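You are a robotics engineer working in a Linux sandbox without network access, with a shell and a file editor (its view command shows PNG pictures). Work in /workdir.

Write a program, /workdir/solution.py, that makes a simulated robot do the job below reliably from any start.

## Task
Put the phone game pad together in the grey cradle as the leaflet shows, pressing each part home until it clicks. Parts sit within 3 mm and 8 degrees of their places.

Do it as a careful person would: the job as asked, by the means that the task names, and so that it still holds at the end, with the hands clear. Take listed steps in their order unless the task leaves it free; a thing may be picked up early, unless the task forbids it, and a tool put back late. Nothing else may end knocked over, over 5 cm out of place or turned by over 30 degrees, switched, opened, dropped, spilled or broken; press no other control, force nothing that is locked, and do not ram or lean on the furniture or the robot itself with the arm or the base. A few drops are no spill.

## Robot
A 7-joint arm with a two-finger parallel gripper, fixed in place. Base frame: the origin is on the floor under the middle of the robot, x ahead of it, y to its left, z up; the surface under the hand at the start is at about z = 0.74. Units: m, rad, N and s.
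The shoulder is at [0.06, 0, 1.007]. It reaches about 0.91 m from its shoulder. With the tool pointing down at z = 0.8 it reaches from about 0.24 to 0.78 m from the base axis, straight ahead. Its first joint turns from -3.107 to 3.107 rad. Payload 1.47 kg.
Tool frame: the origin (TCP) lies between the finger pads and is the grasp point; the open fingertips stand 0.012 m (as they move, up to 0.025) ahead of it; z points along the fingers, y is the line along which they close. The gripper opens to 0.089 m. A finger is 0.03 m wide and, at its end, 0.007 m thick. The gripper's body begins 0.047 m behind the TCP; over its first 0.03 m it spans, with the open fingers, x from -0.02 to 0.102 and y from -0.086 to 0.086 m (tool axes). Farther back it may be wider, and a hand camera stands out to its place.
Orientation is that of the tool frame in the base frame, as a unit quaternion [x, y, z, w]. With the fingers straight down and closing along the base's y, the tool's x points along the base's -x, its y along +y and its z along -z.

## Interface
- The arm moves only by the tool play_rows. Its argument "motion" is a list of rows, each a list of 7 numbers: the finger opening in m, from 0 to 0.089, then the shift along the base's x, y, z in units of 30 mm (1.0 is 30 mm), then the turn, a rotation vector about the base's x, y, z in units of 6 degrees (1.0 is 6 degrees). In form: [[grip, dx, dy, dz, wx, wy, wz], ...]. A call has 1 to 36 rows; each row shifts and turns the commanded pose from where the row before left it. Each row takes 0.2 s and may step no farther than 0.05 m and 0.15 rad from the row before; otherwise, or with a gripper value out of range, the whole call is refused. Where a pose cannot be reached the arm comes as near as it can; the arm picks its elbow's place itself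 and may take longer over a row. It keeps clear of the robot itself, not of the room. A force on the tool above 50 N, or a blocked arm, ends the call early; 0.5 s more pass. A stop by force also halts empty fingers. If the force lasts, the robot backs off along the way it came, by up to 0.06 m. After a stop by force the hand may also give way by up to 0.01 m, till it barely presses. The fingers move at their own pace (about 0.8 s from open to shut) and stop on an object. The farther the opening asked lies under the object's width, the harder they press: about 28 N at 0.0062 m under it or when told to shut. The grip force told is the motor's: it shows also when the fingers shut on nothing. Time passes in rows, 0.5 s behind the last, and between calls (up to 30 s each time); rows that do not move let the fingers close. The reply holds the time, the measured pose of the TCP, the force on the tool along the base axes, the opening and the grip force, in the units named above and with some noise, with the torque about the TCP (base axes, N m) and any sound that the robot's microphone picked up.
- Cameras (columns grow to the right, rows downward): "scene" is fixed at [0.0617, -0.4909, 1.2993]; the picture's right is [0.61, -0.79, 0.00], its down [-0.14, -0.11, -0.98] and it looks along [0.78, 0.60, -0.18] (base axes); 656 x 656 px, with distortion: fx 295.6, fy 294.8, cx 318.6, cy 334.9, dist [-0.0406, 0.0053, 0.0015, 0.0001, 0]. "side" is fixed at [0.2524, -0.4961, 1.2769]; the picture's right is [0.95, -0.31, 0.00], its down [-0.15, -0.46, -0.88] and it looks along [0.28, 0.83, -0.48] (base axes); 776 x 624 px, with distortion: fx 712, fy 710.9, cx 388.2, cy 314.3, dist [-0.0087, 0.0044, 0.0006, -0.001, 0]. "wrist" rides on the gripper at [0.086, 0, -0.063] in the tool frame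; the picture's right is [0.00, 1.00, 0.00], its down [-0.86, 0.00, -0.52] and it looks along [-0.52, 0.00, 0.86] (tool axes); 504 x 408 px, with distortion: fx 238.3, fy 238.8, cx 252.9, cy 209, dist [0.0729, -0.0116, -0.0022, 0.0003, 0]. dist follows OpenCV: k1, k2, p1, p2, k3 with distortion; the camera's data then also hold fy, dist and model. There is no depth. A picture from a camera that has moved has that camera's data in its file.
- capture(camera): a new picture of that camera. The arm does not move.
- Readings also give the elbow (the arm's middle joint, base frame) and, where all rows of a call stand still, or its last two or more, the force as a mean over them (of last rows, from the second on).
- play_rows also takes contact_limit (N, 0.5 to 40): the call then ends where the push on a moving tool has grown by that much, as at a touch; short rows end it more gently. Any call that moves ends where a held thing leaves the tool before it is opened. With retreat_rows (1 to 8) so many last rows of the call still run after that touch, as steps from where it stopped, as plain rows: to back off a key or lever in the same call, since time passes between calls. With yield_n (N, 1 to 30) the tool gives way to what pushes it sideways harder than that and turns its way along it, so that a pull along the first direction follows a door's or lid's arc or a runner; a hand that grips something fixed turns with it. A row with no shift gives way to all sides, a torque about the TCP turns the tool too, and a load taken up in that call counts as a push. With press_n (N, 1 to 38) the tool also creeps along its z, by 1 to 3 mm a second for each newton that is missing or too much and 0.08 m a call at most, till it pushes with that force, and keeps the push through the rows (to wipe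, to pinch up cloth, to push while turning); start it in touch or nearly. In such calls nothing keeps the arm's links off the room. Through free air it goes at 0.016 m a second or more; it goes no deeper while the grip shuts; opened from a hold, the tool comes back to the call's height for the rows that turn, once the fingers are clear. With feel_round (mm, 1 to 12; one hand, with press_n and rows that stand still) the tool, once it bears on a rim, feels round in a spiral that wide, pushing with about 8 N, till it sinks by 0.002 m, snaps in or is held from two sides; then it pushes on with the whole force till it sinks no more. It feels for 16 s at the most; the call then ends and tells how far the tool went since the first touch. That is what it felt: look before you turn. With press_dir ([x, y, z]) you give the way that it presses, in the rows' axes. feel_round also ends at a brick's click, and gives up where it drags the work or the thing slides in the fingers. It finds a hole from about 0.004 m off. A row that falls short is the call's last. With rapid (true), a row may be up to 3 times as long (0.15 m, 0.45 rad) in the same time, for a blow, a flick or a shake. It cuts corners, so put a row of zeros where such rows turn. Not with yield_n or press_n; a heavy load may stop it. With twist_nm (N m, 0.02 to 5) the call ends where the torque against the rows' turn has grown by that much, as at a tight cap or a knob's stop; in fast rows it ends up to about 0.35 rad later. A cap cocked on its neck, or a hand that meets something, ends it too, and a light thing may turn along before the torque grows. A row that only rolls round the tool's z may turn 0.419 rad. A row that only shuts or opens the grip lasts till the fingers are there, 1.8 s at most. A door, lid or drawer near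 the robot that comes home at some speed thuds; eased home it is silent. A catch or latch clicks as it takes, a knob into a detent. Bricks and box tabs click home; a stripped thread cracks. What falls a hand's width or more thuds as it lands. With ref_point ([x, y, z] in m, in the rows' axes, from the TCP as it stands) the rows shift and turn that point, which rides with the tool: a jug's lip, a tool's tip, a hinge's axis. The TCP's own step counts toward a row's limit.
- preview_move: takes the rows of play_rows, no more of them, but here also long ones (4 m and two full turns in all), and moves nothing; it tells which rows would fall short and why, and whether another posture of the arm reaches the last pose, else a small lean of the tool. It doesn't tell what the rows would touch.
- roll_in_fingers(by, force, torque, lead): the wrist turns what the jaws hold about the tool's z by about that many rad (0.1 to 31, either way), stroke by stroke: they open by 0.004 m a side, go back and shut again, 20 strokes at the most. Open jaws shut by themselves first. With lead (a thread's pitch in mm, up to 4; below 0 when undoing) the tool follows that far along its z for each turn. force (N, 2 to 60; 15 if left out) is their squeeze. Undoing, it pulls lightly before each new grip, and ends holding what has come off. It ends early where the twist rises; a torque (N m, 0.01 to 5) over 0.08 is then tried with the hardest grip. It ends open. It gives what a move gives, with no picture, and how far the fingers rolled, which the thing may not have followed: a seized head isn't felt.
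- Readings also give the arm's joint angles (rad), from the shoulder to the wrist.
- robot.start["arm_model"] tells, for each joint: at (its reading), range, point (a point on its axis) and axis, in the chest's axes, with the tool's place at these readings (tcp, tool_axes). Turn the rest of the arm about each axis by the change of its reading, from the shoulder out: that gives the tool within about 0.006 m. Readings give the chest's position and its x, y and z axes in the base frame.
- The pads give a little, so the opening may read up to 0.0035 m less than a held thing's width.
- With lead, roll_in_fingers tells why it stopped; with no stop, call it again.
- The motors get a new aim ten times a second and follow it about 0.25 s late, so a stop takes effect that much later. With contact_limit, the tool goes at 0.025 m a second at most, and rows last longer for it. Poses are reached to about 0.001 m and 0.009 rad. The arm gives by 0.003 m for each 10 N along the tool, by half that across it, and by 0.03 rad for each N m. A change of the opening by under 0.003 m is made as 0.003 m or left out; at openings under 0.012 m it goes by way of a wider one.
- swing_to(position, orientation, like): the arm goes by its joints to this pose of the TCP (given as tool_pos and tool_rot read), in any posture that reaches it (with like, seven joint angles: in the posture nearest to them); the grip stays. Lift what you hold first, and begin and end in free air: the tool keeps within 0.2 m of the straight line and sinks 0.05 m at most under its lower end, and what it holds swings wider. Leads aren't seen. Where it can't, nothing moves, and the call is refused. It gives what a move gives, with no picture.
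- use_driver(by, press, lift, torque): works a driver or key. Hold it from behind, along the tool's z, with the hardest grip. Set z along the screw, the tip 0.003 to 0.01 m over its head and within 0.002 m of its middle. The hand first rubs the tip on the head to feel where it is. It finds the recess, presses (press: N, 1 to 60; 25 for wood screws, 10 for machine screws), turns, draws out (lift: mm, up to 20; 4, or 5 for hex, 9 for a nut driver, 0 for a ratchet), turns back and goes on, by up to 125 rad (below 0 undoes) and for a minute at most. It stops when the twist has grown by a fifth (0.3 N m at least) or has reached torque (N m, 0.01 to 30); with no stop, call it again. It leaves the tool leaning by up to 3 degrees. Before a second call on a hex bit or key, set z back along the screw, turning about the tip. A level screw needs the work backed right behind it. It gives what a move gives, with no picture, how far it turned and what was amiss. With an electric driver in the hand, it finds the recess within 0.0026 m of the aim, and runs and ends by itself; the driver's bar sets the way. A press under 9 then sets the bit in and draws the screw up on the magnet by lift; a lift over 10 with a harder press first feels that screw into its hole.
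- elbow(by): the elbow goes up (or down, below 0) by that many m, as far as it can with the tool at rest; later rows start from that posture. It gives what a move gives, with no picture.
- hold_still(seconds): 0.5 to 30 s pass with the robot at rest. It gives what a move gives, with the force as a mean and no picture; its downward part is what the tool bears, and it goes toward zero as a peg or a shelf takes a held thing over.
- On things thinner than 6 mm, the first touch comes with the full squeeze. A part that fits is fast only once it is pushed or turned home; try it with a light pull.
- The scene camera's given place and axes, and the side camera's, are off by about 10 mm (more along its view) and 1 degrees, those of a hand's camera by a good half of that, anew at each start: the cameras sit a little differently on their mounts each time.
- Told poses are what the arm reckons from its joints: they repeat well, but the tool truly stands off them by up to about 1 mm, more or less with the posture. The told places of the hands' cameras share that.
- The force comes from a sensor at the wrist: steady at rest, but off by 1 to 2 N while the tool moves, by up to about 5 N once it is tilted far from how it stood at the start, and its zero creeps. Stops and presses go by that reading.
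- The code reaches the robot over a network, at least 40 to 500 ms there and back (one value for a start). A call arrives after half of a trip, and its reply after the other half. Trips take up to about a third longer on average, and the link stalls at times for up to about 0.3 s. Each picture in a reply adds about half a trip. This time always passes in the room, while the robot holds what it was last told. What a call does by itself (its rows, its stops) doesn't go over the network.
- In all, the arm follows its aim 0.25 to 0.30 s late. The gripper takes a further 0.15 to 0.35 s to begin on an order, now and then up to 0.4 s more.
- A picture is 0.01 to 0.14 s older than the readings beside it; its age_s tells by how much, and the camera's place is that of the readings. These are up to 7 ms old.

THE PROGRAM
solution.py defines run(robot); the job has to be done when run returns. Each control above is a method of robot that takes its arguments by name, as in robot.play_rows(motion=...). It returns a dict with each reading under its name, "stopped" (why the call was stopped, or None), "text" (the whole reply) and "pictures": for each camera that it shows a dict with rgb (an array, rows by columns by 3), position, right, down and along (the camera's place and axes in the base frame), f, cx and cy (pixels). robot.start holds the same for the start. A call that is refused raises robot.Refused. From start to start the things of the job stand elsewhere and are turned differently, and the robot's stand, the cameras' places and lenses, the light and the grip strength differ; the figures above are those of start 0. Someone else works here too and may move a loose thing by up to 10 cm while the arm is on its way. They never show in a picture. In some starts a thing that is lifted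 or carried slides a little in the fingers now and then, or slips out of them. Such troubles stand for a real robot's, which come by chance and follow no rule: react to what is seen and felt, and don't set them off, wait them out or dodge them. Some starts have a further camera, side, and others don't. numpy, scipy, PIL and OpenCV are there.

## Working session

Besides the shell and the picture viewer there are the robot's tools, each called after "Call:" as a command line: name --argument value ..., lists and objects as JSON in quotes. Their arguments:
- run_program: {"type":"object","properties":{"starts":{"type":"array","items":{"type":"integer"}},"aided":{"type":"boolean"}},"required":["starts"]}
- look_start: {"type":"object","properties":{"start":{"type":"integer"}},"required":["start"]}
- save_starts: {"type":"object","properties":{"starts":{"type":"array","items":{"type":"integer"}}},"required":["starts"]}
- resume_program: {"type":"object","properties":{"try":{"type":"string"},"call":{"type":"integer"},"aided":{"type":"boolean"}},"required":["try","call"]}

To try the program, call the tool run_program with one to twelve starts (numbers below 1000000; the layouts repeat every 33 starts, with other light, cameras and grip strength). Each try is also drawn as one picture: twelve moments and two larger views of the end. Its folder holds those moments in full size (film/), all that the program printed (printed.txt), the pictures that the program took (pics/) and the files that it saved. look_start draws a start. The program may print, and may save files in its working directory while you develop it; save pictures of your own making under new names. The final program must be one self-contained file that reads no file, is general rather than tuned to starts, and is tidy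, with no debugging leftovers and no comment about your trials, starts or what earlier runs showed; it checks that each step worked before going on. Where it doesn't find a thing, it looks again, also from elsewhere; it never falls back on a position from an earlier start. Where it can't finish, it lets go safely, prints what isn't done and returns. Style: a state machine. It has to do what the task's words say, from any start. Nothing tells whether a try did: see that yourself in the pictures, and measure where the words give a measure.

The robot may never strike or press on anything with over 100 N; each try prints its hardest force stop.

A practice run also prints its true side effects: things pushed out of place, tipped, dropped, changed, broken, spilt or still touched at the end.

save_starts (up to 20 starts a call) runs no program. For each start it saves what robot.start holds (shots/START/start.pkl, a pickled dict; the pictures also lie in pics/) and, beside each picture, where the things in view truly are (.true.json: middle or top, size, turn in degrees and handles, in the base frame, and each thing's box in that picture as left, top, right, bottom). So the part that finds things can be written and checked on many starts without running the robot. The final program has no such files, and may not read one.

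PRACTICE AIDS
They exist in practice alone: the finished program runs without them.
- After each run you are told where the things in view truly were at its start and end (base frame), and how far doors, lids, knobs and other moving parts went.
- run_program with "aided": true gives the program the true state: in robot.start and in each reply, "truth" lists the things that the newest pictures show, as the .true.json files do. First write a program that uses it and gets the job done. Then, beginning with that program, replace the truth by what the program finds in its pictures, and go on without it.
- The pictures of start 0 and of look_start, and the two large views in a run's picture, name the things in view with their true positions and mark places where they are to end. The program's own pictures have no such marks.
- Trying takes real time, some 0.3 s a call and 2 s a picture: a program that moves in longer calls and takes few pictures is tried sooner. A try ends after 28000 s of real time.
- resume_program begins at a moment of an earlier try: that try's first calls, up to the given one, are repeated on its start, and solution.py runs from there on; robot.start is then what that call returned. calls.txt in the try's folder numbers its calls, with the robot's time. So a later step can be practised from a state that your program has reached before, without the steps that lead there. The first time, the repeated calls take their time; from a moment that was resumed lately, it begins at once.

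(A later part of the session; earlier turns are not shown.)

```bash
cd /workdir; ps aux | grep -c "python"; ps aux | grep python | head; wc -l src/*.py; ls
```

```text
2
agent    32506  0.0  0.0   4320  2644 ?        S    21:46   0:00 grep python
   228 src/a_geometry.py
   189 src/b_parts.py
   235 src/c_vision.py
   324 src/d_search.py
   180 src/e_arm.py
   188 src/f_bench.py
   233 src/g_plan.py
   475 src/h_job.py
  2052 total
ba.py
bak
calib.pkl
cam.py
cv
cvmake.py
data.py
dev.py
ds.py
ed.py
exp
explore_head.py
g1.py
g2.py
g3.py
g4.py
geo.py
he19.npy
kin.py
lg.py
load.py
mk.py
pads.pkl
paints.pkl
par.sh
pics
q.py
runs
shots
solution.py
src
start0
sv
svmake.py
t1.py
t10.py
t11.py
t12.py
t13.py
t14.py
t15.py
t16.py
t17.py
t18.py
t19.py
t2.py
t20.py
t21.py
t22.py
t23.py
t24.py
t25.py
t26.py
t27.py
t28.py
t29.py
t3.py
t30.py
t31.py
t32.py
t33.py
t34.py
t35.py
t36.py
t37.py
t38.py
t39.py
t4.py
t40.py
t5.py
t6.py
t7.py
t8.py
t9.py
tr.sh
v
```

```bash
cd /workdir; cat src/h_job.py
```

```text
# ---------------------------------------------------------------- the job

# Views of the cradle for the calibration: yaw against the pad frame and slant in degrees, distance
CALIBRATION_VIEWS = [(180, 10, 0.16), (180, 62, 0.17), (240, 35, 0.17), (120, 62, 0.17),
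                     (60, 62, 0.17), (0, 10, 0.16), (0, 62, 0.17), (-60, 35, 0.17)]
BENCH_AREA = grid(np.arange(-0.45, 0.42, SEARCH_PITCH), np.arange(-0.345, 0.27, SEARCH_PITCH))
SEARCH_ORDER = [SHELL, COVER, BOARD, CELL, CLIP, KEY, STICK, CAP, MOTOR, RED_BUTTON, *BUTTONS.values()]
PARENTS = {MOTOR: SHELL, CELL: SHELL, BOARD: SHELL, COVER: SHELL, STICK: BOARD, SHELL: CRADLE}
PLATE = 11.8 * MM  # the top of the cradle's plate
HOVER = 22 * MM
MOST_SETBACKS = 8  # in one step; the whole job may have three times as many
MOST_DETOURS = 8   # so often a part may be moved elsewhere than to its seat before that counts as a setback


class State(Enum):
    CALIBRATE = auto()
    SURVEY = auto()
    LOCATE = auto()
    DRAW_NEAR = auto()
    PICK = auto()
    CARRY = auto()
    SET_DOWN = auto()
    STAND_UP = auto()
    SEAT = auto()
    INSPECT = auto()
    PRESS = auto()
    ADVANCE = auto()
    RECOVER = auto()
    FINISH = auto()
    DONE = auto()


class Job:
    """The state machine. Each state is a method that does its work and gives the next state."""

    def __init__(self, robot):
        self.robot = robot
        self.arm = Arm(robot)
        self.pilot = Pilot(self.arm)
        self.pad = self.grey = None
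        self.fixtures, self.seated, self.loose = [], [], []
        self.surveys = self.all_setbacks = 0
        self.begin_step()

    def begin_step(self):
        self.part = None    # the part for this step, where it was last seen
        self.plan = None
        self.hold = None    # the tool's pose in the frame of the part, while it is held
        self.askew = 0      # how far the part may have failed to swing round as the jaws shut
        self.origin = None  # the tool's pose where the part was taken
        self.socket = None  # the pose in which the held part is to end, as last seen
        self.failed = []    # tool poses of grasps that came to nothing
        self.bumps = []     # what the fingers have met
        self.doubts = []    # places where the part was sought in vain
        self.pressed = False  # whether the part has been pressed in vain as it now lies
        self.setbacks = self.misses = self.detours = 0
        self.arm.sounds.clear()

    def run(self, state=State.CALIBRATE):
        while state is not State.DONE:
            try:
                state = getattr(self, state.name.lower())()
            except (Setback, self.robot.Refused) as setback:
                print(f"{state.name.lower()} ({self.kind.name}): {setback}")
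                self.setbacks += 1
                self.all_setbacks += 1
                state = State.RECOVER if self.patience > -4 else State.DONE
        left = [step.kind.name for step in STEPS[len(self.seated):]]
        print("Not done: " + ", ".join(left) if left else "The game pad is put together.")

    # ---- what is known

    @property
    def step(self):
        return STEPS[min(len(self.seated), len(STEPS) - 1)]

    @property
    def kind(self):
        return self.step.kind

    @property
    def others(self):
        return self.fixtures + self.seated + self.loose

    @property
    def assembly(self):
        """The pad frame as the shell has it, which has a little play in the cradle."""
        return self.seated[0].pose @ inverse(STEPS[0].seat) if self.seated else self.pad

    @property
    def seat_pose(self):
        return self.assembly @ self.step.seat

    @property
    def berths(self):
        """Where the part may be put: in its seat, and the lying clip also in its holder."""
        stands = self.kind is CLIP and tilt_of(self.part.pose) > 45 * DEG
        return [Thing(CRADLE, self.seat_pose)] + [thing for thing in self.fixtures if stands and thing.kind is HOLDER]

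    @property
    def patience(self):
        """How many more setbacks are borne."""
        return min(MOST_SETBACKS - self.setbacks, 3 * MOST_SETBACKS - self.all_setbacks)

    @property
    def latched(self):
        return self.arm.sounds[-1:] == ["snap"]

    def in_seat(self):
        offset = inverse(self.seat_pose) @ self.part.pose
        askew = wrap(yaw_of(offset), 2 * np.pi / self.kind.turns) if self.kind.turns else 0
        return np.linalg.norm(offset[:2, 3]) < 2 * MM and offset[2, 3] < (2 if self.kind is SHELL else 5) * MM \
            and tilt_of(offset) < 8 * DEG and abs(askew) < 5 * DEG

    def holding(self):
        return self.hold is not None and self.arm.opening > self.plan.grasp.width - 4.5 * MM

    def airspace(self):
        lying = [self.part] if self.part and self.hold is None else []
        return Relief(self.pad, self.others + lying, CLUTTER)

    def terrain(self, points):
        """Where a part above each of the points would lie."""
        return Relief(self.pad, self.fixtures[:1] + self.seated).drop(points)

    def planner(self):
        return Planner(self.arm.kinematics, self.pad, self.others + self.bumps)

    def travel(self, target):
        load = np.zeros((0, 3)) if self.hold is None else apply(inverse(self.hold), self.kind.solid.skin)
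        self.pilot.travel(target, self.airspace(), load)

    # ---- looking

    def see(self, point, reach, slant, **wishes):
        self.arm.grip = WIDEST
        self.travel(self.pilot.viewpoint(point, reach, slant * DEG, self.airspace(), **wishes))
        return self.arm.look()

    def place_cradle(self, pad, doubt=0.0):
        """Takes this for the pad frame; the leaflet stands somewhere behind it."""
        self.pad = pad
        self.fixtures = [Thing(CRADLE, pad)] + [Thing(LEAFLET, pad @ shift(x, -doubt) @ LEAFLET_STAND)
                                                for x in (-0.09, 0.09)]

    def interpret(self, views):
        """The part's pose in close views and its merit; off the bench it may lie at any slant."""
        kind, covers, centre = self.kind, solids(self.others), middle(self.part)
        evidences = [Evidence(view, self.grey, self.others) for view in views]
        place, fits = self.terrain(centre), []
        if place[2] > self.pad[2, 3] + CARD or centre[2] > self.pad[2, 3] + CLUTTER:
            found = examine(kind, self.part.pose, views, covers)
            fits.append(Fit(found.pose, merit(kind.solid, found, evidences) + 0.35))
            if found.support > 0.8:
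                return fits[0]
        return max(fits + [refine(kind, place, evidences, covers)], key=lambda entry: entry.support)

    def measure(self):
        """Updates the part's pose from two close views, twice if the first two were not aimed at it."""
        kind, radius = self.kind, self.kind.solid.radius
        for _ in range(2):
            centre, top = middle(self.part), self.part.pose[:3, 2]
            views = []
            for slant in (20, 45):
                views.append(self.see(centre, 0.13 + radius / 2, slant, radius=radius,
                                      unlike=[unit(centre - view.eye) for view in views]))
            T, rating = self.interpret(views)
            if rating < 0.65 + 0.1 * np.clip(self.setbacks - 2, 0, 4):
                self.part = None
                self.doubts.append(centre)
                raise Setback("it is not where it was expected")
            self.part = Thing(kind, T @ kind.flip if kind in TWO_ENDED and T[:3, 2] @ top < -0.2 else T)
            if np.linalg.norm((middle(self.part) - centre)[:2]) < 7 * MM:
                return

    def sight_seat(self, view, covers):
        """The seat as this view has it, which cancels the arm's own error."""
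        sigma = [MM, MM, LOCKED, LOCKED, LOCKED, 0.005]
        drift = fit(CRADLE.solid, self.pad, [view], sigma, covers=covers + solids(self.seated)).pose @ inverse(self.pad)
        for parent in self.seated:
            if parent.kind is PARENTS.get(self.kind, COVER):
                rest = solids(thing for thing in self.seated if thing is not parent)
                found = fit(parent.kind.solid, drift @ parent.pose, [view], np.multiply(sigma, 0.4),
                            reaches=(2, 1.5), covers=covers + rest + solids(self.fixtures[:1]))
                drift = found.pose @ inverse(parent.pose)
        return drift @ self.seat_pose

    # ---- touching

    def touch(self, point):
        """Brings the shut fingertips down on a point till they bear on it."""
        target = self.planner().push(point)
        self.arm.grip = 0
        self.travel(shift(z=HOVER) @ target)
        if not self.arm.move(shift(z=-0.008) @ target, stride=0.002, contact_limit=2):
            self.rise()
            raise Setback("the fingertips met nothing")
        self.arm.press(4)

    def push_home(self, forces):
        """Presses harder and harder till the part clicks."""
        for force in forces:
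            if not self.latched:
                self.arm.press(force, yield_n=1.5)

    def insert(self, socket, depth, feel=False):
        """Lowers the part into a socket, feeling for it if asked; tells whether it came within that depth."""
        arm, target = self.arm, socket @ self.hold

        def entered():
            offset = arm.tool[:3, 3] - target[:3, 3]
            return self.latched or (-3 * MM < offset[2] < depth and np.linalg.norm(offset[:2]) < 3.5 * MM)

        arm.sounds.clear()
        arm.go(shift(z=HOVER - 2 * MM) @ target)
        arm.move(shift(z=-0.004) @ target, stride=0.002, contact_limit=2)
        for _ in range(6):
            height = arm.tool[2, 3]
            self.push_home([5])
            if entered() or arm.tool[2, 3] > height - MM:
                break
        if feel and not entered():
            arm.press(10, feel_round=2.5)
        return entered()

    def conclude(self, went_in, spare):
        """Lets go of a part that went in, and draws back one that did not."""
        self.arm.ease()
        if not self.holding():
            raise Setback("it slipped out of the fingers")
        if not went_in:
            self.misses += 1
            self.rise(HOVER)
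            raise Setback("it did not go in")
        self.let_go(spare)

    def rise(self, height=0.035):
        target = shift(z=height) @ self.arm.aim
        if self.arm.move(target):
            self.arm.go(target)

    def let_go(self, spare):
        if self.hold is not None:
            self.part, self.hold = Thing(self.kind, self.arm.tool @ inverse(self.hold)), None
        self.arm.set_grip(max(self.arm.opening, self.plan.grasp.width) + spare)
        self.rise(0.07 if self.kind is CLIP else 0.035)

    def end_detour(self):
        self.detours += 1
        if self.detours > MOST_DETOURS or self.patience < 0:
            raise Setback("it has not got to its seat")
        return State.LOCATE

    # ---- the states

    def calibrate(self):
        """Finds the cradle from afar, then works out the hand camera's mount from views of it."""
        cameras = sorted(self.robot.start["pictures"])
        camera = cameras[self.setbacks % len(cameras)]
        self.place_cradle(spot_cradle(View(self.robot.capture(camera=camera)["pictures"][camera])).pose, 0.04)
        self.arm.mount = np.eye(4)
        views = [self.see(self.pad[:3, 3], 0.26, 15, facing=yaw_of(self.pad) + np.pi)]
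        seen = [fit_cradle(views[0], self.pad, 0.07, 6 * DEG)]
        if seen[0].support < 0.3:
            raise Setback("the cradle was not found")
        self.place_cradle(shift(*seen[0].pose[:2, 3], BENCH_HEIGHT) @ turn(z=yaw_of(seen[0].pose)))
        self.touch(self.pad[:3, 3] + PLATE * UP)
        height = self.arm.tool[2, 3] - fingertip(0) - PLATE
        self.arm.ease()
        self.rise()
        for yaw, slant, reach in CALIBRATION_VIEWS:
            views.append(self.see(self.pad[:3, 3] + 0.012 * UP, reach, slant, facing=yaw_of(self.pad) + yaw * DEG))
            seen.append(fit_cradle(views[-1], self.pad, 0.03, 3 * DEG))
        self.arm.mount, pad, support = calibrate(views, seen, height)
        if support < 0.6:
            raise Setback("the views of the cradle disagree")
        self.place_cradle(pad)
        for view in views:
            view.pose = view.pose @ self.arm.mount
        self.grey = cradle_grey(views, pad)
        return State.SURVEY

    def survey(self):
        """Looks over the whole bench, each time from other places, and finds all loose parts."""
        self.part, self.loose = None, []
        stagger = 0.03 * (0, 1, -1)[self.surveys % 3]
        self.surveys += 1
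        xs = np.linspace(0.33, -0.33, 4) + stagger
        views = [self.see(apply(self.pad, (x, y - stagger / 2, 0)), 0.25, 15, aside=30 * DEG)
                 for y, row in ((0.17, xs), (0, xs[::-1]), (-0.18, xs)) for x in row]
        evidences = [Evidence(view, self.grey, self.fixtures[:1] + self.seated) for view in views]
        terrain, last = self.terrain(apply(self.pad, BENCH_AREA)), find_leaflet(evidences, self.pad)
        self.fixtures = [thing for thing in self.fixtures if thing.kind is not LEAFLET] + [last]
        for kind in sorted([step.kind for step in STEPS[len(self.seated):]], key=SEARCH_ORDER.index):
            for evidence in evidences:
                evidence.explain(last.kind.solid, last.pose)
            doubts = self.doubts if kind is self.kind else ()
            last = Thing(kind, find(kind, evidences, terrain, doubts).pose)
            self.loose.append(last)
            if kind is CELL:
                self.fixtures[1:-1] = find_holder(last, evidences)
        return State.LOCATE

    def locate(self):
        """Measures the part for this step from close by and plans how to take it."""
        if self.part is None:
            self.part = self.loose.pop([thing.kind for thing in self.loose].index(self.kind))
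        self.measure()
        if self.in_seat() and not self.pressed:
            return State.ADVANCE if self.kind is SHELL else State.PRESS
        planner = self.planner()
        self.plan = planner.direct(self.part, self.berths, self.failed)
        if self.plan is None and self.kind is not BOARD:
            self.plan = planner.staged(self.part, self.berths, self.failed)
        if self.plan:
            return State.PICK
        if self.kind in (SHELL, BOARD, COVER) and not self.bumps:
            return State.DRAW_NEAR
        self.bumps = []
        raise Setback("there is no way to take it")

    def draw_near(self):
        """Draws a big part that lies too far off toward the robot with the shut fingertips."""
        arm = self.arm
        target, pull = self.planner().tug(self.part)
        arm.grip = 0
        self.travel(shift(z=0.015) @ target)
        if arm.move(shift(z=-self.kind.solid.high[2]) @ target, stride=0.002, contact_limit=2):
            arm.move(shift(z=-0.5 * MM) @ arm.aim, shift(*pull - 0.5 * MM * UP) @ arm.aim, stride=0.004, contact_limit=15)
            self.part = Thing(self.kind, shift(*(arm.tool - target)[:2, 3]) @ self.part.pose)
        self.rise()
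        return self.end_detour()

    def pick(self):
        """Goes above the part, makes sure that it is still there, and takes it."""
        arm, grasp, solid = self.arm, self.plan.grasp, self.kind.solid
        self.failed.append(grasp.tool)
        arm.grip = min(WIDEST, grasp.opening + 0.025)
        self.travel(shift(z=0.03) @ grasp.tool)
        view = arm.look()
        found = fit(solid, self.part.pose, [view], level_sigma(self.kind, self.part.pose, MM),
                    covers=solids(self.others))
        if found.support < 0.2 or distance(found.pose, self.part.pose) > 2.5 * MM:
            found = best_match(solid, [self.part.pose], [Evidence(view, self.grey, self.others)])
            if found.share < 0.3 and self.setbacks < 2:
                raise Setback("it has moved")
        target = found.pose @ inverse(self.part.pose) @ grasp.tool
        self.part = Thing(self.kind, found.pose)
        arm.set_grip(grasp.opening)
        arm.move(shift(z=0.012) @ target, contact_limit=8)
        if not arm.reading["stopped"]:
            arm.move(target, stride=0.004, contact_limit=4, rest=1)
        if distance(arm.tool, target) > 2.5 * MM:
            self.bumps += under_fingers(arm.tool, arm.opening)
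            self.rise()
            raise Setback("the fingers met something")
        arm.set_grip(0)
        if not grasp.width - 4.5 * MM < arm.opening < grasp.opening - SPARE + 2 * MM:
            self.let_go(SPARE)
            raise Setback("the fingers did not close on it")
        error = inverse(target) @ arm.tool
        self.hold, self.askew = hold_of(grasp) @ shift(error[0, 3], 0, error[2, 3]), grasp.askew
        self.origin, self.pressed = arm.tool, False
        return State.CARRY

    def carry(self):
        """Takes the part above its goal and looks how it now sits in the fingers."""
        arm = self.arm
        self.travel(shift(z=HOVER) @ self.plan.goal @ self.hold)
        view = arm.look()
        if not self.holding():
            raise Setback("it slipped out of the fingers")
        found = find_carried(self.kind, view.tool @ inverse(self.hold), view, self.askew)
        self.hold, self.askew = inverse(found.pose) @ view.tool, 0
        covers = [(self.kind.solid, found.pose)]
        if self.plan.berth is CRADLE:
            way_round = pose(rotation=(inverse(self.seat_pose) @ self.plan.goal)[:3, :3])
            self.socket = self.sight_seat(view, covers) @ way_round
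            return State.SEAT
        if self.plan.berth is HOLDER:
            self.socket, support = track_holder(self.plan.goal, view, covers)
            if support < 0.5:
                raise Setback("its holder is not where it was")
            self.fixtures[1:-1] = [Thing(HOLDER, self.socket)]
            return State.STAND_UP
        return State.SET_DOWN

    def set_down(self):
        """Lowers the part until it touches the bench and lets it go there."""
        self.arm.move(shift(z=-0.008) @ self.plan.goal @ self.hold, stride=0.003, contact_limit=2)
        self.let_go(SPARE)
        return self.end_detour()

    def stand_up(self):
        """Stands the clip in its holder, where it can be taken from above."""
        tries = (self.insert(self.socket @ shift(y=across * MM), 3 * MM) for across in (0, 1.3, -1.3, 2.6, -2.6))
        self.conclude(any(tries), SPARE)
        return self.end_detour()

    def seat(self):
        """Lowers the part into its seat and presses it until it clicks."""
        kind = self.kind
        went_in = self.insert(self.socket, kind.drop + (2.8 + 0.8 * min(self.misses, 2)) * MM, feel=True)
        if went_in and kind is not SHELL and not kind.drop:
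            self.push_home([10, 16, 24])
        self.conclude(went_in, kind.release)
        return State.ADVANCE if self.latched else State.INSPECT

    def inspect(self):
        """Looks at a part that was let go without a click."""
        self.measure()
        if not self.in_seat():
            raise Setback("it does not lie in its seat")
        return State.ADVANCE if self.kind is SHELL else State.PRESS

    def press(self):
        """Presses a part that lies in its seat home with the shut fingertips."""
        top = apply(self.seat_pose, self.kind.solid.centre * (1, 1, 2))
        self.touch(top)
        self.push_home([10, 16, 24, 32])
        self.arm.ease()
        proud = self.arm.tool[2, 3] - fingertip(0) - top[2]
        self.rise()
        if self.latched:
            return State.ADVANCE
        self.pressed = True
        if proud < -2.5 * MM:
            self.part = None
            raise Setback("the seat is empty")
        if self.kind in TWO_ENDED:
            self.part = Thing(self.kind, self.part.pose @ self.kind.flip)
            raise Setback("it did not click, so it is upside down")
        if proud > 0.7 * MM:
            raise Setback("it did not click")
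        return State.ADVANCE

    def advance(self):
        """Books the part as seated and turns to the next step."""
        home = self.seat_pose
        if self.kind is SHELL:
            home = shift(*self.part.pose[:2, 3], home[2, 3]) @ turn(z=yaw_of(self.part.pose))
        self.seated.append(Thing(self.kind, home))
        self.begin_step()
        return State.LOCATE if len(self.seated) < len(STEPS) else State.FINISH

    def recover(self):
        """Chooses where to take up the work again; a part that keeps missing its seat is put back."""
        if self.hold is not None and not self.holding():
            offset = inverse(self.seat_pose) @ self.arm.tool @ inverse(self.hold)
            self.part = Thing(self.kind, self.seat_pose) if np.linalg.norm(offset[:2, 3]) < 0.01 else None
            self.hold = None
        if self.hold is not None and self.patience > -2:
            if self.setbacks % 2 == 0 or self.patience < 0:
                self.plan = Plan(self.plan.grasp, self.origin @ inverse(self.hold), None)
            return State.CARRY
        if self.patience < 0:
            return State.FINISH
        if self.grey is None:
            return State.CALIBRATE
        return State.LOCATE if self.part else State.SURVEY

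    def finish(self):
        """Puts down whatever is still held and takes the hand clear."""
        arm = self.arm
        if self.holding():
            arm.move(shift(z=-0.15) @ arm.aim, stride=0.005, contact_limit=2)
            self.let_go(SPARE)
        arm.move(shift(z=0.08) @ arm.aim)
        return State.DONE


def run(robot):
    Job(robot).run()
```

```bash
cd /workdir; cat src/a_geometry.py src/b_parts.py
```

```text
"""Assembles the phone game pad in its cradle, in the order of the leaflet.

Every part has a small solid model. The hand camera is calibrated on the cradle, parts are
found by colour and placed by fitting their model's edges to the pictures, grasps are chosen
against a model of the bench, and a state machine picks, seats and checks one part at a time.
Models and seats are given in mm; everything else is in m, rad and N.
"""
import itertools
from collections import namedtuple
from enum import Enum, auto
from functools import cached_property

import cv2
import numpy as np
from scipy.ndimage import maximum_filter1d
from scipy.spatial.transform import Rotation

MM = 1e-3
DEG = np.pi / 180
UP = np.array([0.0, 0.0, 1.0])


# ---------------------------------------------------------------- poses (4 x 4 matrices)

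def pose(position=(0, 0, 0), rotation=None):
    T = np.eye(4)
    T[:3, 3] = position
    if rotation is not None:
        T[:3, :3] = rotation
    return T


def shift(x=0.0, y=0.0, z=0.0):
    return pose((x, y, z))


def turn(x=0.0, y=0.0, z=0.0):
    return pose(rotation=cv2.Rodrigues(np.array([x, y, z], float))[0])


def nudge(step):
    """The pose of a shift and a rotation vector."""
    return shift(*step[:3]) @ turn(*step[3:6])


def inverse(T):
    return pose(-T[:3, 3] @ T[:3, :3], T[:3, :3].T)


def apply(T, points):
    return np.asarray(points) @ T[:3, :3].T + T[:3, 3]


def rotation_between(A, B):
    """The rotation vector, in base axes, that turns pose A into pose B."""
    return Rotation.from_matrix(B[:3, :3] @ A[:3, :3].T).as_rotvec()


def distance(A, B):
    return float(np.linalg.norm(A[:3, 3] - B[:3, 3]))


def yaw_of(T):
    return float(np.arctan2(T[1, 0], T[0, 0]))


def tilt_of(T):
    return float(np.arccos(np.clip(T[2, 2], -1, 1)))


def wrap(angle, period=2 * np.pi):
    return (angle + period / 2) % period - period / 2


def unit(v):
    return v / np.maximum(np.linalg.norm(v, axis=-1, keepdims=True), 1e-12)


def spread(span, pitch):
    """Even steps of about that pitch from -span to span."""
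    return np.linspace(-1, 1, 2 * round(span / pitch) + 1) * span * (span > pitch / 2)


def combinations(*axes):
    return np.stack(np.meshgrid(*axes, indexing="ij"), -1).reshape(-1, len(axes)).astype(float)


def solve(residuals, x, sigma, scale=0.5, rounds=4):
    """Robust least squares from x on, for parameters with the given prior spread round zero."""
    sigma = np.asarray(sigma, float)
    for _ in range(rounds):
        r, weight = residuals(x)
        J = np.stack([(residuals(x + 1e-5 * e)[0] - r) / 1e-5 for e in np.eye(len(x))], 1)
        weight = weight / (1 + (r / scale) ** 2) / scale ** 2
        H = J.T @ (J * weight[:, None]) + np.diag(sigma ** -2.0)
        x = x - np.linalg.solve(H, J.T @ (r * weight) + x / sigma ** 2)
    return x


# ---------------------------------------------------------------- solid models

class Block:
    """An upright convex piece, in mm: a disc (size is one number) or a rounded box.

    It may taper to the size `top`, which `skew` sets off. A `cut` block is taken out of the
    blocks listed before it.
    """

    def __init__(self, size, z, paint, at=(0, 0), corner=0, top=None, skew=(0, 0), cut=False):
        self.paint, self.cut = paint, cut
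        rims = self.outline(size, corner), self.outline(size if top is None else top, corner) + skew
        rims = [np.c_[rim + at, np.full(len(rim), height)] * MM for rim, height in zip(rims, z)]
        self.vertices = np.vstack(rims)
        sides = unit(np.cross(np.roll(rims[0], -1, 0) - rims[0], rims[1] - rims[0]))
        self.normals = np.vstack([sides, UP, -UP])
        self.offsets = np.r_[np.sum(sides * rims[0], 1), z[1] * MM, -z[0] * MM]

    @staticmethod
    def outline(size, corner):
        if np.isscalar(size):
            a = np.arange(16) * np.pi / 8
            return np.c_[np.cos(a), np.sin(a)] * size * 0.506
        points = []
        for k, signs in enumerate([(1, 1), (-1, 1), (-1, -1), (1, -1)]):
            for a in (k + np.linspace(0, 1, 4 if corner else 1)) * np.pi / 2:
                points.append((np.array(size) / 2 - corner) * signs
                              + corner * np.array([np.cos(a), np.sin(a)]))
        return np.array(points)


class Solid:
    """A body made of blocks, with ray casting and the edges that a camera can see."""

    def __init__(self, *blocks, spacing=2.0):
        self.blocks = blocks
        self.vertices = np.vstack([b.vertices for b in blocks])
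        self.normals = np.vstack([b.normals for b in blocks])
        self.offsets = np.concatenate([b.offsets for b in blocks])
        self.first = np.cumsum([0] + [len(b.offsets) for b in blocks])[:-1]
        self.filled = np.array([not b.cut for b in blocks])
        self.paints = np.array([b.paint for b in blocks] + [""])
        self.hull = np.vstack([b.vertices for b in blocks if not b.cut])
        self.low, self.high = self.hull.min(0), self.hull.max(0)
        self.centre = (self.low + self.high) / 2
        self.radius = float(np.linalg.norm(self.hull - self.centre, axis=1).max())
        self.marks = self._mark_edges(spacing * MM)
        self.skin = np.vstack([self.hull, self.mark_points(self.marks)[0][::3]])

    def _mark_edges(self, spacing):
        """Rows of (vertex, vertex, fraction, face, face); the faces flank an upright edge."""
        marks, base = [], 0
        for block, face in zip(self.blocks, self.first):
            n = len(block.vertices) // 2
            for rim in (0, n):
                ring = block.vertices[rim:rim + n]
                run = np.r_[0, np.cumsum(np.linalg.norm(np.roll(ring, -1, 0) - ring, axis=1))]
                count = max(8, round(run[-1] / spacing))
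                for u in np.interp((np.arange(count) + 0.4) / count * run[-1], run, range(n + 1)):
                    marks.append((base + rim + int(u), base + rim + (int(u) + 1) % n, u % 1, 0, 0))
            count = round((block.vertices[n, 2] - block.vertices[0, 2]) / spacing)
            for k, step in itertools.product(range(n), range(count)):
                marks.append((base + k, base + n + k, (step + 0.5) / count,
                              face + k, face + (k - 1) % n))
            base += 2 * n
        marks = np.array(marks)
        points = self.mark_points(marks)[0]
        around = combinations(*[(-1, 1)] * 3) * 0.04 * MM
        return marks[np.any([self.contains(points + d) for d in around], 0)]

    def mark_points(self, marks):
        a, b = self.vertices[marks[:, 0].astype(int)], self.vertices[marks[:, 1].astype(int)]
        return a + (b - a) * marks[:, 2:3], unit(b - a)

    def _last_block(self, within):
        return within.shape[-1] - 1 - np.argmax(within[..., ::-1], -1)

    def contains(self, points):
        within = np.maximum.reduceat(points @ self.normals.T - self.offsets, self.first, 1) < 0
        return within.any(1) & self.filled[self._last_block(within)]

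    def cast(self, eye, rays):
        """For each ray from the eye: the distance to the body (inf for a miss) and the block."""
        slope = (rays @ self.normals.T).astype(np.float32)
        slope[np.abs(slope) < 1e-9] = 1e-9
        t = (self.offsets - self.normals @ eye).astype(np.float32) / slope
        enter = np.maximum.reduceat(np.where(slope < 0, t, -np.inf), self.first, 1)
        leave = np.minimum.reduceat(np.where(slope > 0, t, np.inf), self.first, 1)
        hits = np.where(self.filled, enter, leave) + 5e-6
        within = (hits[:, :, None] > enter[:, None]) & (hits[:, :, None] < leave[:, None])
        block = self._last_block(within)
        hits[~(within.any(2) & self.filled[block] & (enter < leave) & (hits > 0))] = np.inf
        rows, nearest = np.arange(len(rays)), hits.argmin(1)
        depth = hits[rows, nearest]
        return depth, np.where(np.isfinite(depth), block[rows, nearest], -1)

    def edges(self, eye, pixel):
        """The edge marks that show from the eye, where a pixel spans that angle."""
        facing = self.normals @ eye > self.offsets
        a, b = self.marks[:, 3].astype(int), self.marks[:, 4].astype(int)
        marks = self.marks[(a == b) | (facing[a] != facing[b])]
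        points, tangents = self.mark_points(marks)
        ranges = np.linalg.norm(points - eye, axis=1)
        rays = unit(points - eye)
        seen = (self.cast(eye, rays)[0] > ranges - 0.4 * MM) \
            & (np.abs(np.sum(rays * tangents, 1)) < 0.95)
        marks, points, tangents, ranges, rays = (v[seen] for v in (marks, points, tangents, ranges, rays))
        across = unit(np.cross(rays, tangents))
        sides = []
        for sign in (-1, 1):
            beside = unit(rays + sign * pixel * across)
            depth, block = self.cast(eye, beside)
            reach = np.minimum(depth, 10.0)
            level = np.abs(eye[2] + beside[:, 2] * reach - points[:, 2]) < 0.12 * MM
            sides.append((self.paints[block], level, reach - ranges))
        (paint_a, level_a, gap_a), (paint_b, level_b, gap_b) = sides
        differ = (paint_a != paint_b) | (level_a != level_b) | (np.abs(gap_a - gap_b) > 3 * MM)
        allowed = np.where(marks[:, 3] == marks[:, 4], 2.5, 7) * MM
        keep = differ & (np.minimum(np.abs(gap_a), np.abs(gap_b)) < allowed)
        return Edges(points[keep], tangents[keep], across[keep])


Edges = namedtuple("Edges", "points tangents across")


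def about_middle(solid, T, motion):
    """The pose of a solid after a motion about its middle, along the base's axes."""
    centre = apply(T, solid.centre)
    return shift(*centre) @ motion @ shift(*-centre) @ T


# ---------------------------------------------------------------- the parts and their seats
# The pad frame lies on the bench under the middle of the cradle: x runs along the cradle
# and y toward its CLIP SIDE. Each model stands on z = 0 the way it sits in the pad.

def mirrored(x, y):
    return [(x, y), (-x, y)]


def corners(x, y):
    return mirrored(x, y) + mirrored(x, -y)


STICK_PLACES = mirrored(21, -9)
BUTTON_PLACES = {"orange": (46, 14), "teal": (66, 14), "white": (42, -8), "purple": (62, -8)}

UPRIGHT, UPSIDE_DOWN = np.eye(4), turn(x=np.pi)
ON_FRONT, ON_BACK, ON_END = turn(x=np.pi / 2), turn(x=-np.pi / 2), turn(y=np.pi / 2)


class Kind:
    """A kind of part. The fingers take it by its first block.

    turns: how many ways round it fits (0: any way); rests: how it can lie on the bench;
    floors: the heights in mm of what it may lie on (bench, card, riser); drop: how many mm above
    its seat it may be let go; release: by how many mm the fingers may open there.
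    """

    def __init__(self, name, turns, *blocks, spacing=1.2, rests=(UPRIGHT,), floors=(0, 4), drop=0, release=3):
        self.name, self.turns, self.rests = name, turns, rests
        self.drop, self.release = drop * MM, release * MM
        self.solid = Solid(*blocks, spacing=spacing)
        self.floors = np.array(floors) * MM

    def resting(self, rest, place, yaw):
        """Its pose when it lies on a point with its middle above it."""
        under = np.r_[apply(rest, self.solid.centre)[:2], apply(rest, self.solid.hull)[:, 2].min()]
        return shift(*place) @ turn(z=yaw) @ shift(*-under) @ rest

    @property
    def flip(self):
        """The motion in its own frame that swaps its top and its bottom."""
        return about_middle(self.solid, UPRIGHT, UPSIDE_DOWN)

    def yaws(self, rest, step):
        """The yaws at which a resting pose looks different."""
        period = 2 * np.pi if abs(rest[2, 2]) < 0.99 else 2 * np.pi / self.turns if self.turns else step
        return np.arange(0, period - 1e-6, step)


def button(colour, width, height, bevel=0.8):
    paint = "pale" if colour == "white" else colour
    return Kind(colour + " button", 0,
                Block(width, (bevel, height - bevel), paint),
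                Block(width - 2 * bevel, (0, bevel), paint, top=width),
                Block(width, (height - bevel, height), paint, top=width - 2 * bevel),
                spacing=1.0, rests=(UPRIGHT, ON_FRONT))


CRADLE = Kind(
    "cradle", 1,
    Block((196, 96), (0, 11.8), "grey", corner=6),
    Block((56.2, 11.4), (11.8, 11.95), "white", at=(0, 41.05)),
    *[Block(6.4, (11.8, 12.6), "white", at=at) for at in corners(89.5, 39)],
    *[Block((20, 8), (11.8, 18.2), "grey", at=at) for at in corners(44, 33.5)],
    *[Block((20, 8), (18.2, 20), "grey", at=at, top=(20, 6.2), skew=(0, np.copysign(0.9, at[1])))
      for at in corners(44, 33.5)],
    *[Block((8, 16), (11.8, 18.2), "grey", at=at) for at in mirrored(81.5, 0)],
    *[Block((8, 16), (18.2, 20), "grey", at=at, top=(6.2, 16), skew=(np.copysign(0.9, at[0]), 0))
      for at in mirrored(81.5, 0)],
    spacing=3)
HOLDER = Kind(
    "clip holder", 2,
    Block((42, 19.2), (0, 13), "any", corner=2),
    Block((30.4, 7.4), (13, 13.05), "black"),
    floors=(4,))
LEAFLET = Kind(
    "leaflet", 1,
    *[Block((108, 102), (-2, 0), "any", at=(x, y)) for x in (-162, -54, 54, 162) for y in (51, 153, 255)],
    spacing=20)
BUMP = Kind("bump", 2, Block((44, 18), (-30, 0.5), "any"), spacing=20)  # stands for what a finger has met
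SHELL = Kind(
    "shell", 1,
    Block((154, 58), (0, 11.5), "black", corner=12.5),
    Block((150, 53.5), (11.5, 13), "black", corner=10.5),
    Block((147, 50), (4.5, 13), "black", corner=8.5, cut=True),
    Block((50.8, 32.6), (2, 4.5), "black", cut=True),
    *[Block((14.8, 24.6), (2, 4.5), "black", at=at, cut=True) for at in mirrored(53, 0)],
    *[Block(7, (4.5, 14.3), "black", at=at) for at in mirrored(38, 11) + mirrored(38, -13)],
    *[Block(4, (14.3, 17.5), "white", at=at) for at in mirrored(38, 11)],
    *[Block(4, (17.5, 20), "white", at=at, top=1.5) for at in mirrored(38, 11)],
    spacing=2)
MOTOR = Kind(
    "motor", 2,
    Block((13.8, 23.8), (0, 10.6), "black", corner=1.5),
    Block((9, 12), (10.6, 10.7), "white"),
    *[Block((9, 3.3), (10.6, 10.7), "yellow", at=(0, y)) for y in (-9, 9)],
    rests=(UPRIGHT, ON_END, ON_FRONT, UPSIDE_DOWN))
CELL = Kind(
    "cell", 2,
    Block((50, 32), (0, 6.8), "pale"),
    *[Block((6.4, 32), (6.8, 6.9), "yellow", at=at) for at in mirrored(21.8, 0)],
    spacing=2, floors=(0, 4, 12), drop=1.5, release=1.6)
BOARD = Kind(
    "board", 1,
    Block((128, 42), (0, 1.5), "blue", corner=8),
    Block((10, 10), (1.5, 1.8), "black", at=(0, 12)),
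    *[Block((20.7, 20.7), (1.5, 4.5), "white", at=at) for at in STICK_PLACES],
    *[Block((15.7, 15.7), (1.5, 4.5), "white", at=at, cut=True) for at in STICK_PLACES],
    *[Block(6.2, (1.5, 1.6), "yellow", at=at)
      for at in ((-54, 4), (46, 13), (56, 11), (42, -8), (58, -8), (0, 2))],
    spacing=2, floors=(0, 4, 12), drop=4.5)
STICK = Kind(
    "stick module", 4,
    Block((14.8, 14.8), (0, 10), "pale"),
    Block((11, 11), (10, 10.1), "green"),
    Block(4, (10, 16), "pale"),
    rests=(UPRIGHT, ON_FRONT))
COVER = Kind(
    "cover", 1,
    Block((154, 58), (0, 17.5), "yellow", corner=12.4),
    *[Block(22.6, (0, 17.5), "yellow", at=at, cut=True) for at in STICK_PLACES],
    *[Block(10.4, (13, 17.5), "yellow", at=at, cut=True) for at in BUTTON_PLACES.values()],
    Block(9.4, (13, 17.5), "yellow", at=(0, 7), cut=True),
    Block((12.4, 12.4), (13, 17.5), "yellow", at=(-53.3, 1.8), cut=True),
    Block((22.6, 7), (13, 17.5), "yellow", at=(0, 21), cut=True),
    spacing=2)
KEY = Kind(
    "steering key", 4,
    Block((23.8, 23.8), (5.6, 12.7), "black", corner=5),
    Block((11, 11), (0, 5.6), "black"),
    *[Block(4.5, (12.7, 12.8), "grey", at=at) for at in ((8, 0), (-8, 0), (0, 8), (0, -8))],
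    rests=(UPRIGHT, turn(x=40 * DEG), UPSIDE_DOWN))
CAP = Kind(
    "thumb cap", 0,
    Block(18.8, (14, 18), "black"),
    Block(10, (11.5, 14), "black", top=18.8),
    Block(10, (9, 11.5), "black"),
    Block(19.9, (2, 9), "black", top=10),
    Block(19.9, (0, 2), "black"),
    rests=(UPRIGHT, ON_FRONT, UPSIDE_DOWN))
CLIP = Kind(
    "phone clip", 1,
    Block((29.8, 5.8), (5.2, 88), "black"),
    Block((22, 5.4), (0, 5.2), "black"),
    *[Block((28.6, 11.5), z, "orange", at=(0, -8.65)) for z in ((13.9, 18.3), (83.6, 88))],
    spacing=2, rests=(ON_FRONT, ON_BACK, ON_END, inverse(ON_END)))
RED_BUTTON = button("red", 8.8, 11.1)
BUTTONS = {paint: button(paint, 10, 11.9) for paint in BUTTON_PLACES}
TWO_ENDED = [RED_BUTTON, *BUTTONS.values()]  # they look alike either way up, but click only one way

Step = namedtuple("Step", "kind seat")


def step(part, x, y, z):
    return Step(part, shift(x * MM, y * MM, z * MM))


STEPS = [
    step(SHELL, 0, 0, 12),
    step(MOTOR, -53, 0, 14), step(MOTOR, 53, 0, 14), step(CELL, 0, 0, 14),
    step(BOARD, 0, 0, 26.3),
    step(STICK, -21, -9, 27.8), step(STICK, 21, -9, 27.8),
    step(COVER, 0, 0, 24),
    step(RED_BUTTON, 0, 7, 37), step(KEY, -53.6, 2, 37),
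    *[step(BUTTONS[paint], *at, 37) for paint, at in BUTTON_PLACES.items()],
    step(CAP, -21, -9, 39), step(CAP, 21, -9, 39),
    step(CLIP, 0, 21, 37),
]

WIDEST = 0.089


def fingertip(opening):
    """How far the fingertips stand ahead of the TCP; the linkage advances them as they close."""
    return np.sqrt(0.055 ** 2 - (opening / 2 - 0.009) ** 2) - 0.03004


def fingers(opening):
    """The two fingers in the tool frame."""
    tip, half = fingertip(opening) / MM, opening / 2 / MM
    return Solid(*[Block((width, outer - inner), (tip - back, tip - front), "any",
                         at=(0, side * (half + (inner + outer) / 2)))
                   for side in (-1, 1)
                   for width, inner, outer, front, back in ((31, -0.3, 7.5, -0.4, 39),
                                                            (26, 7, 15, 8, 39),
                                                            (38, 2, 50, 38, 75))],
                 spacing=50)
```

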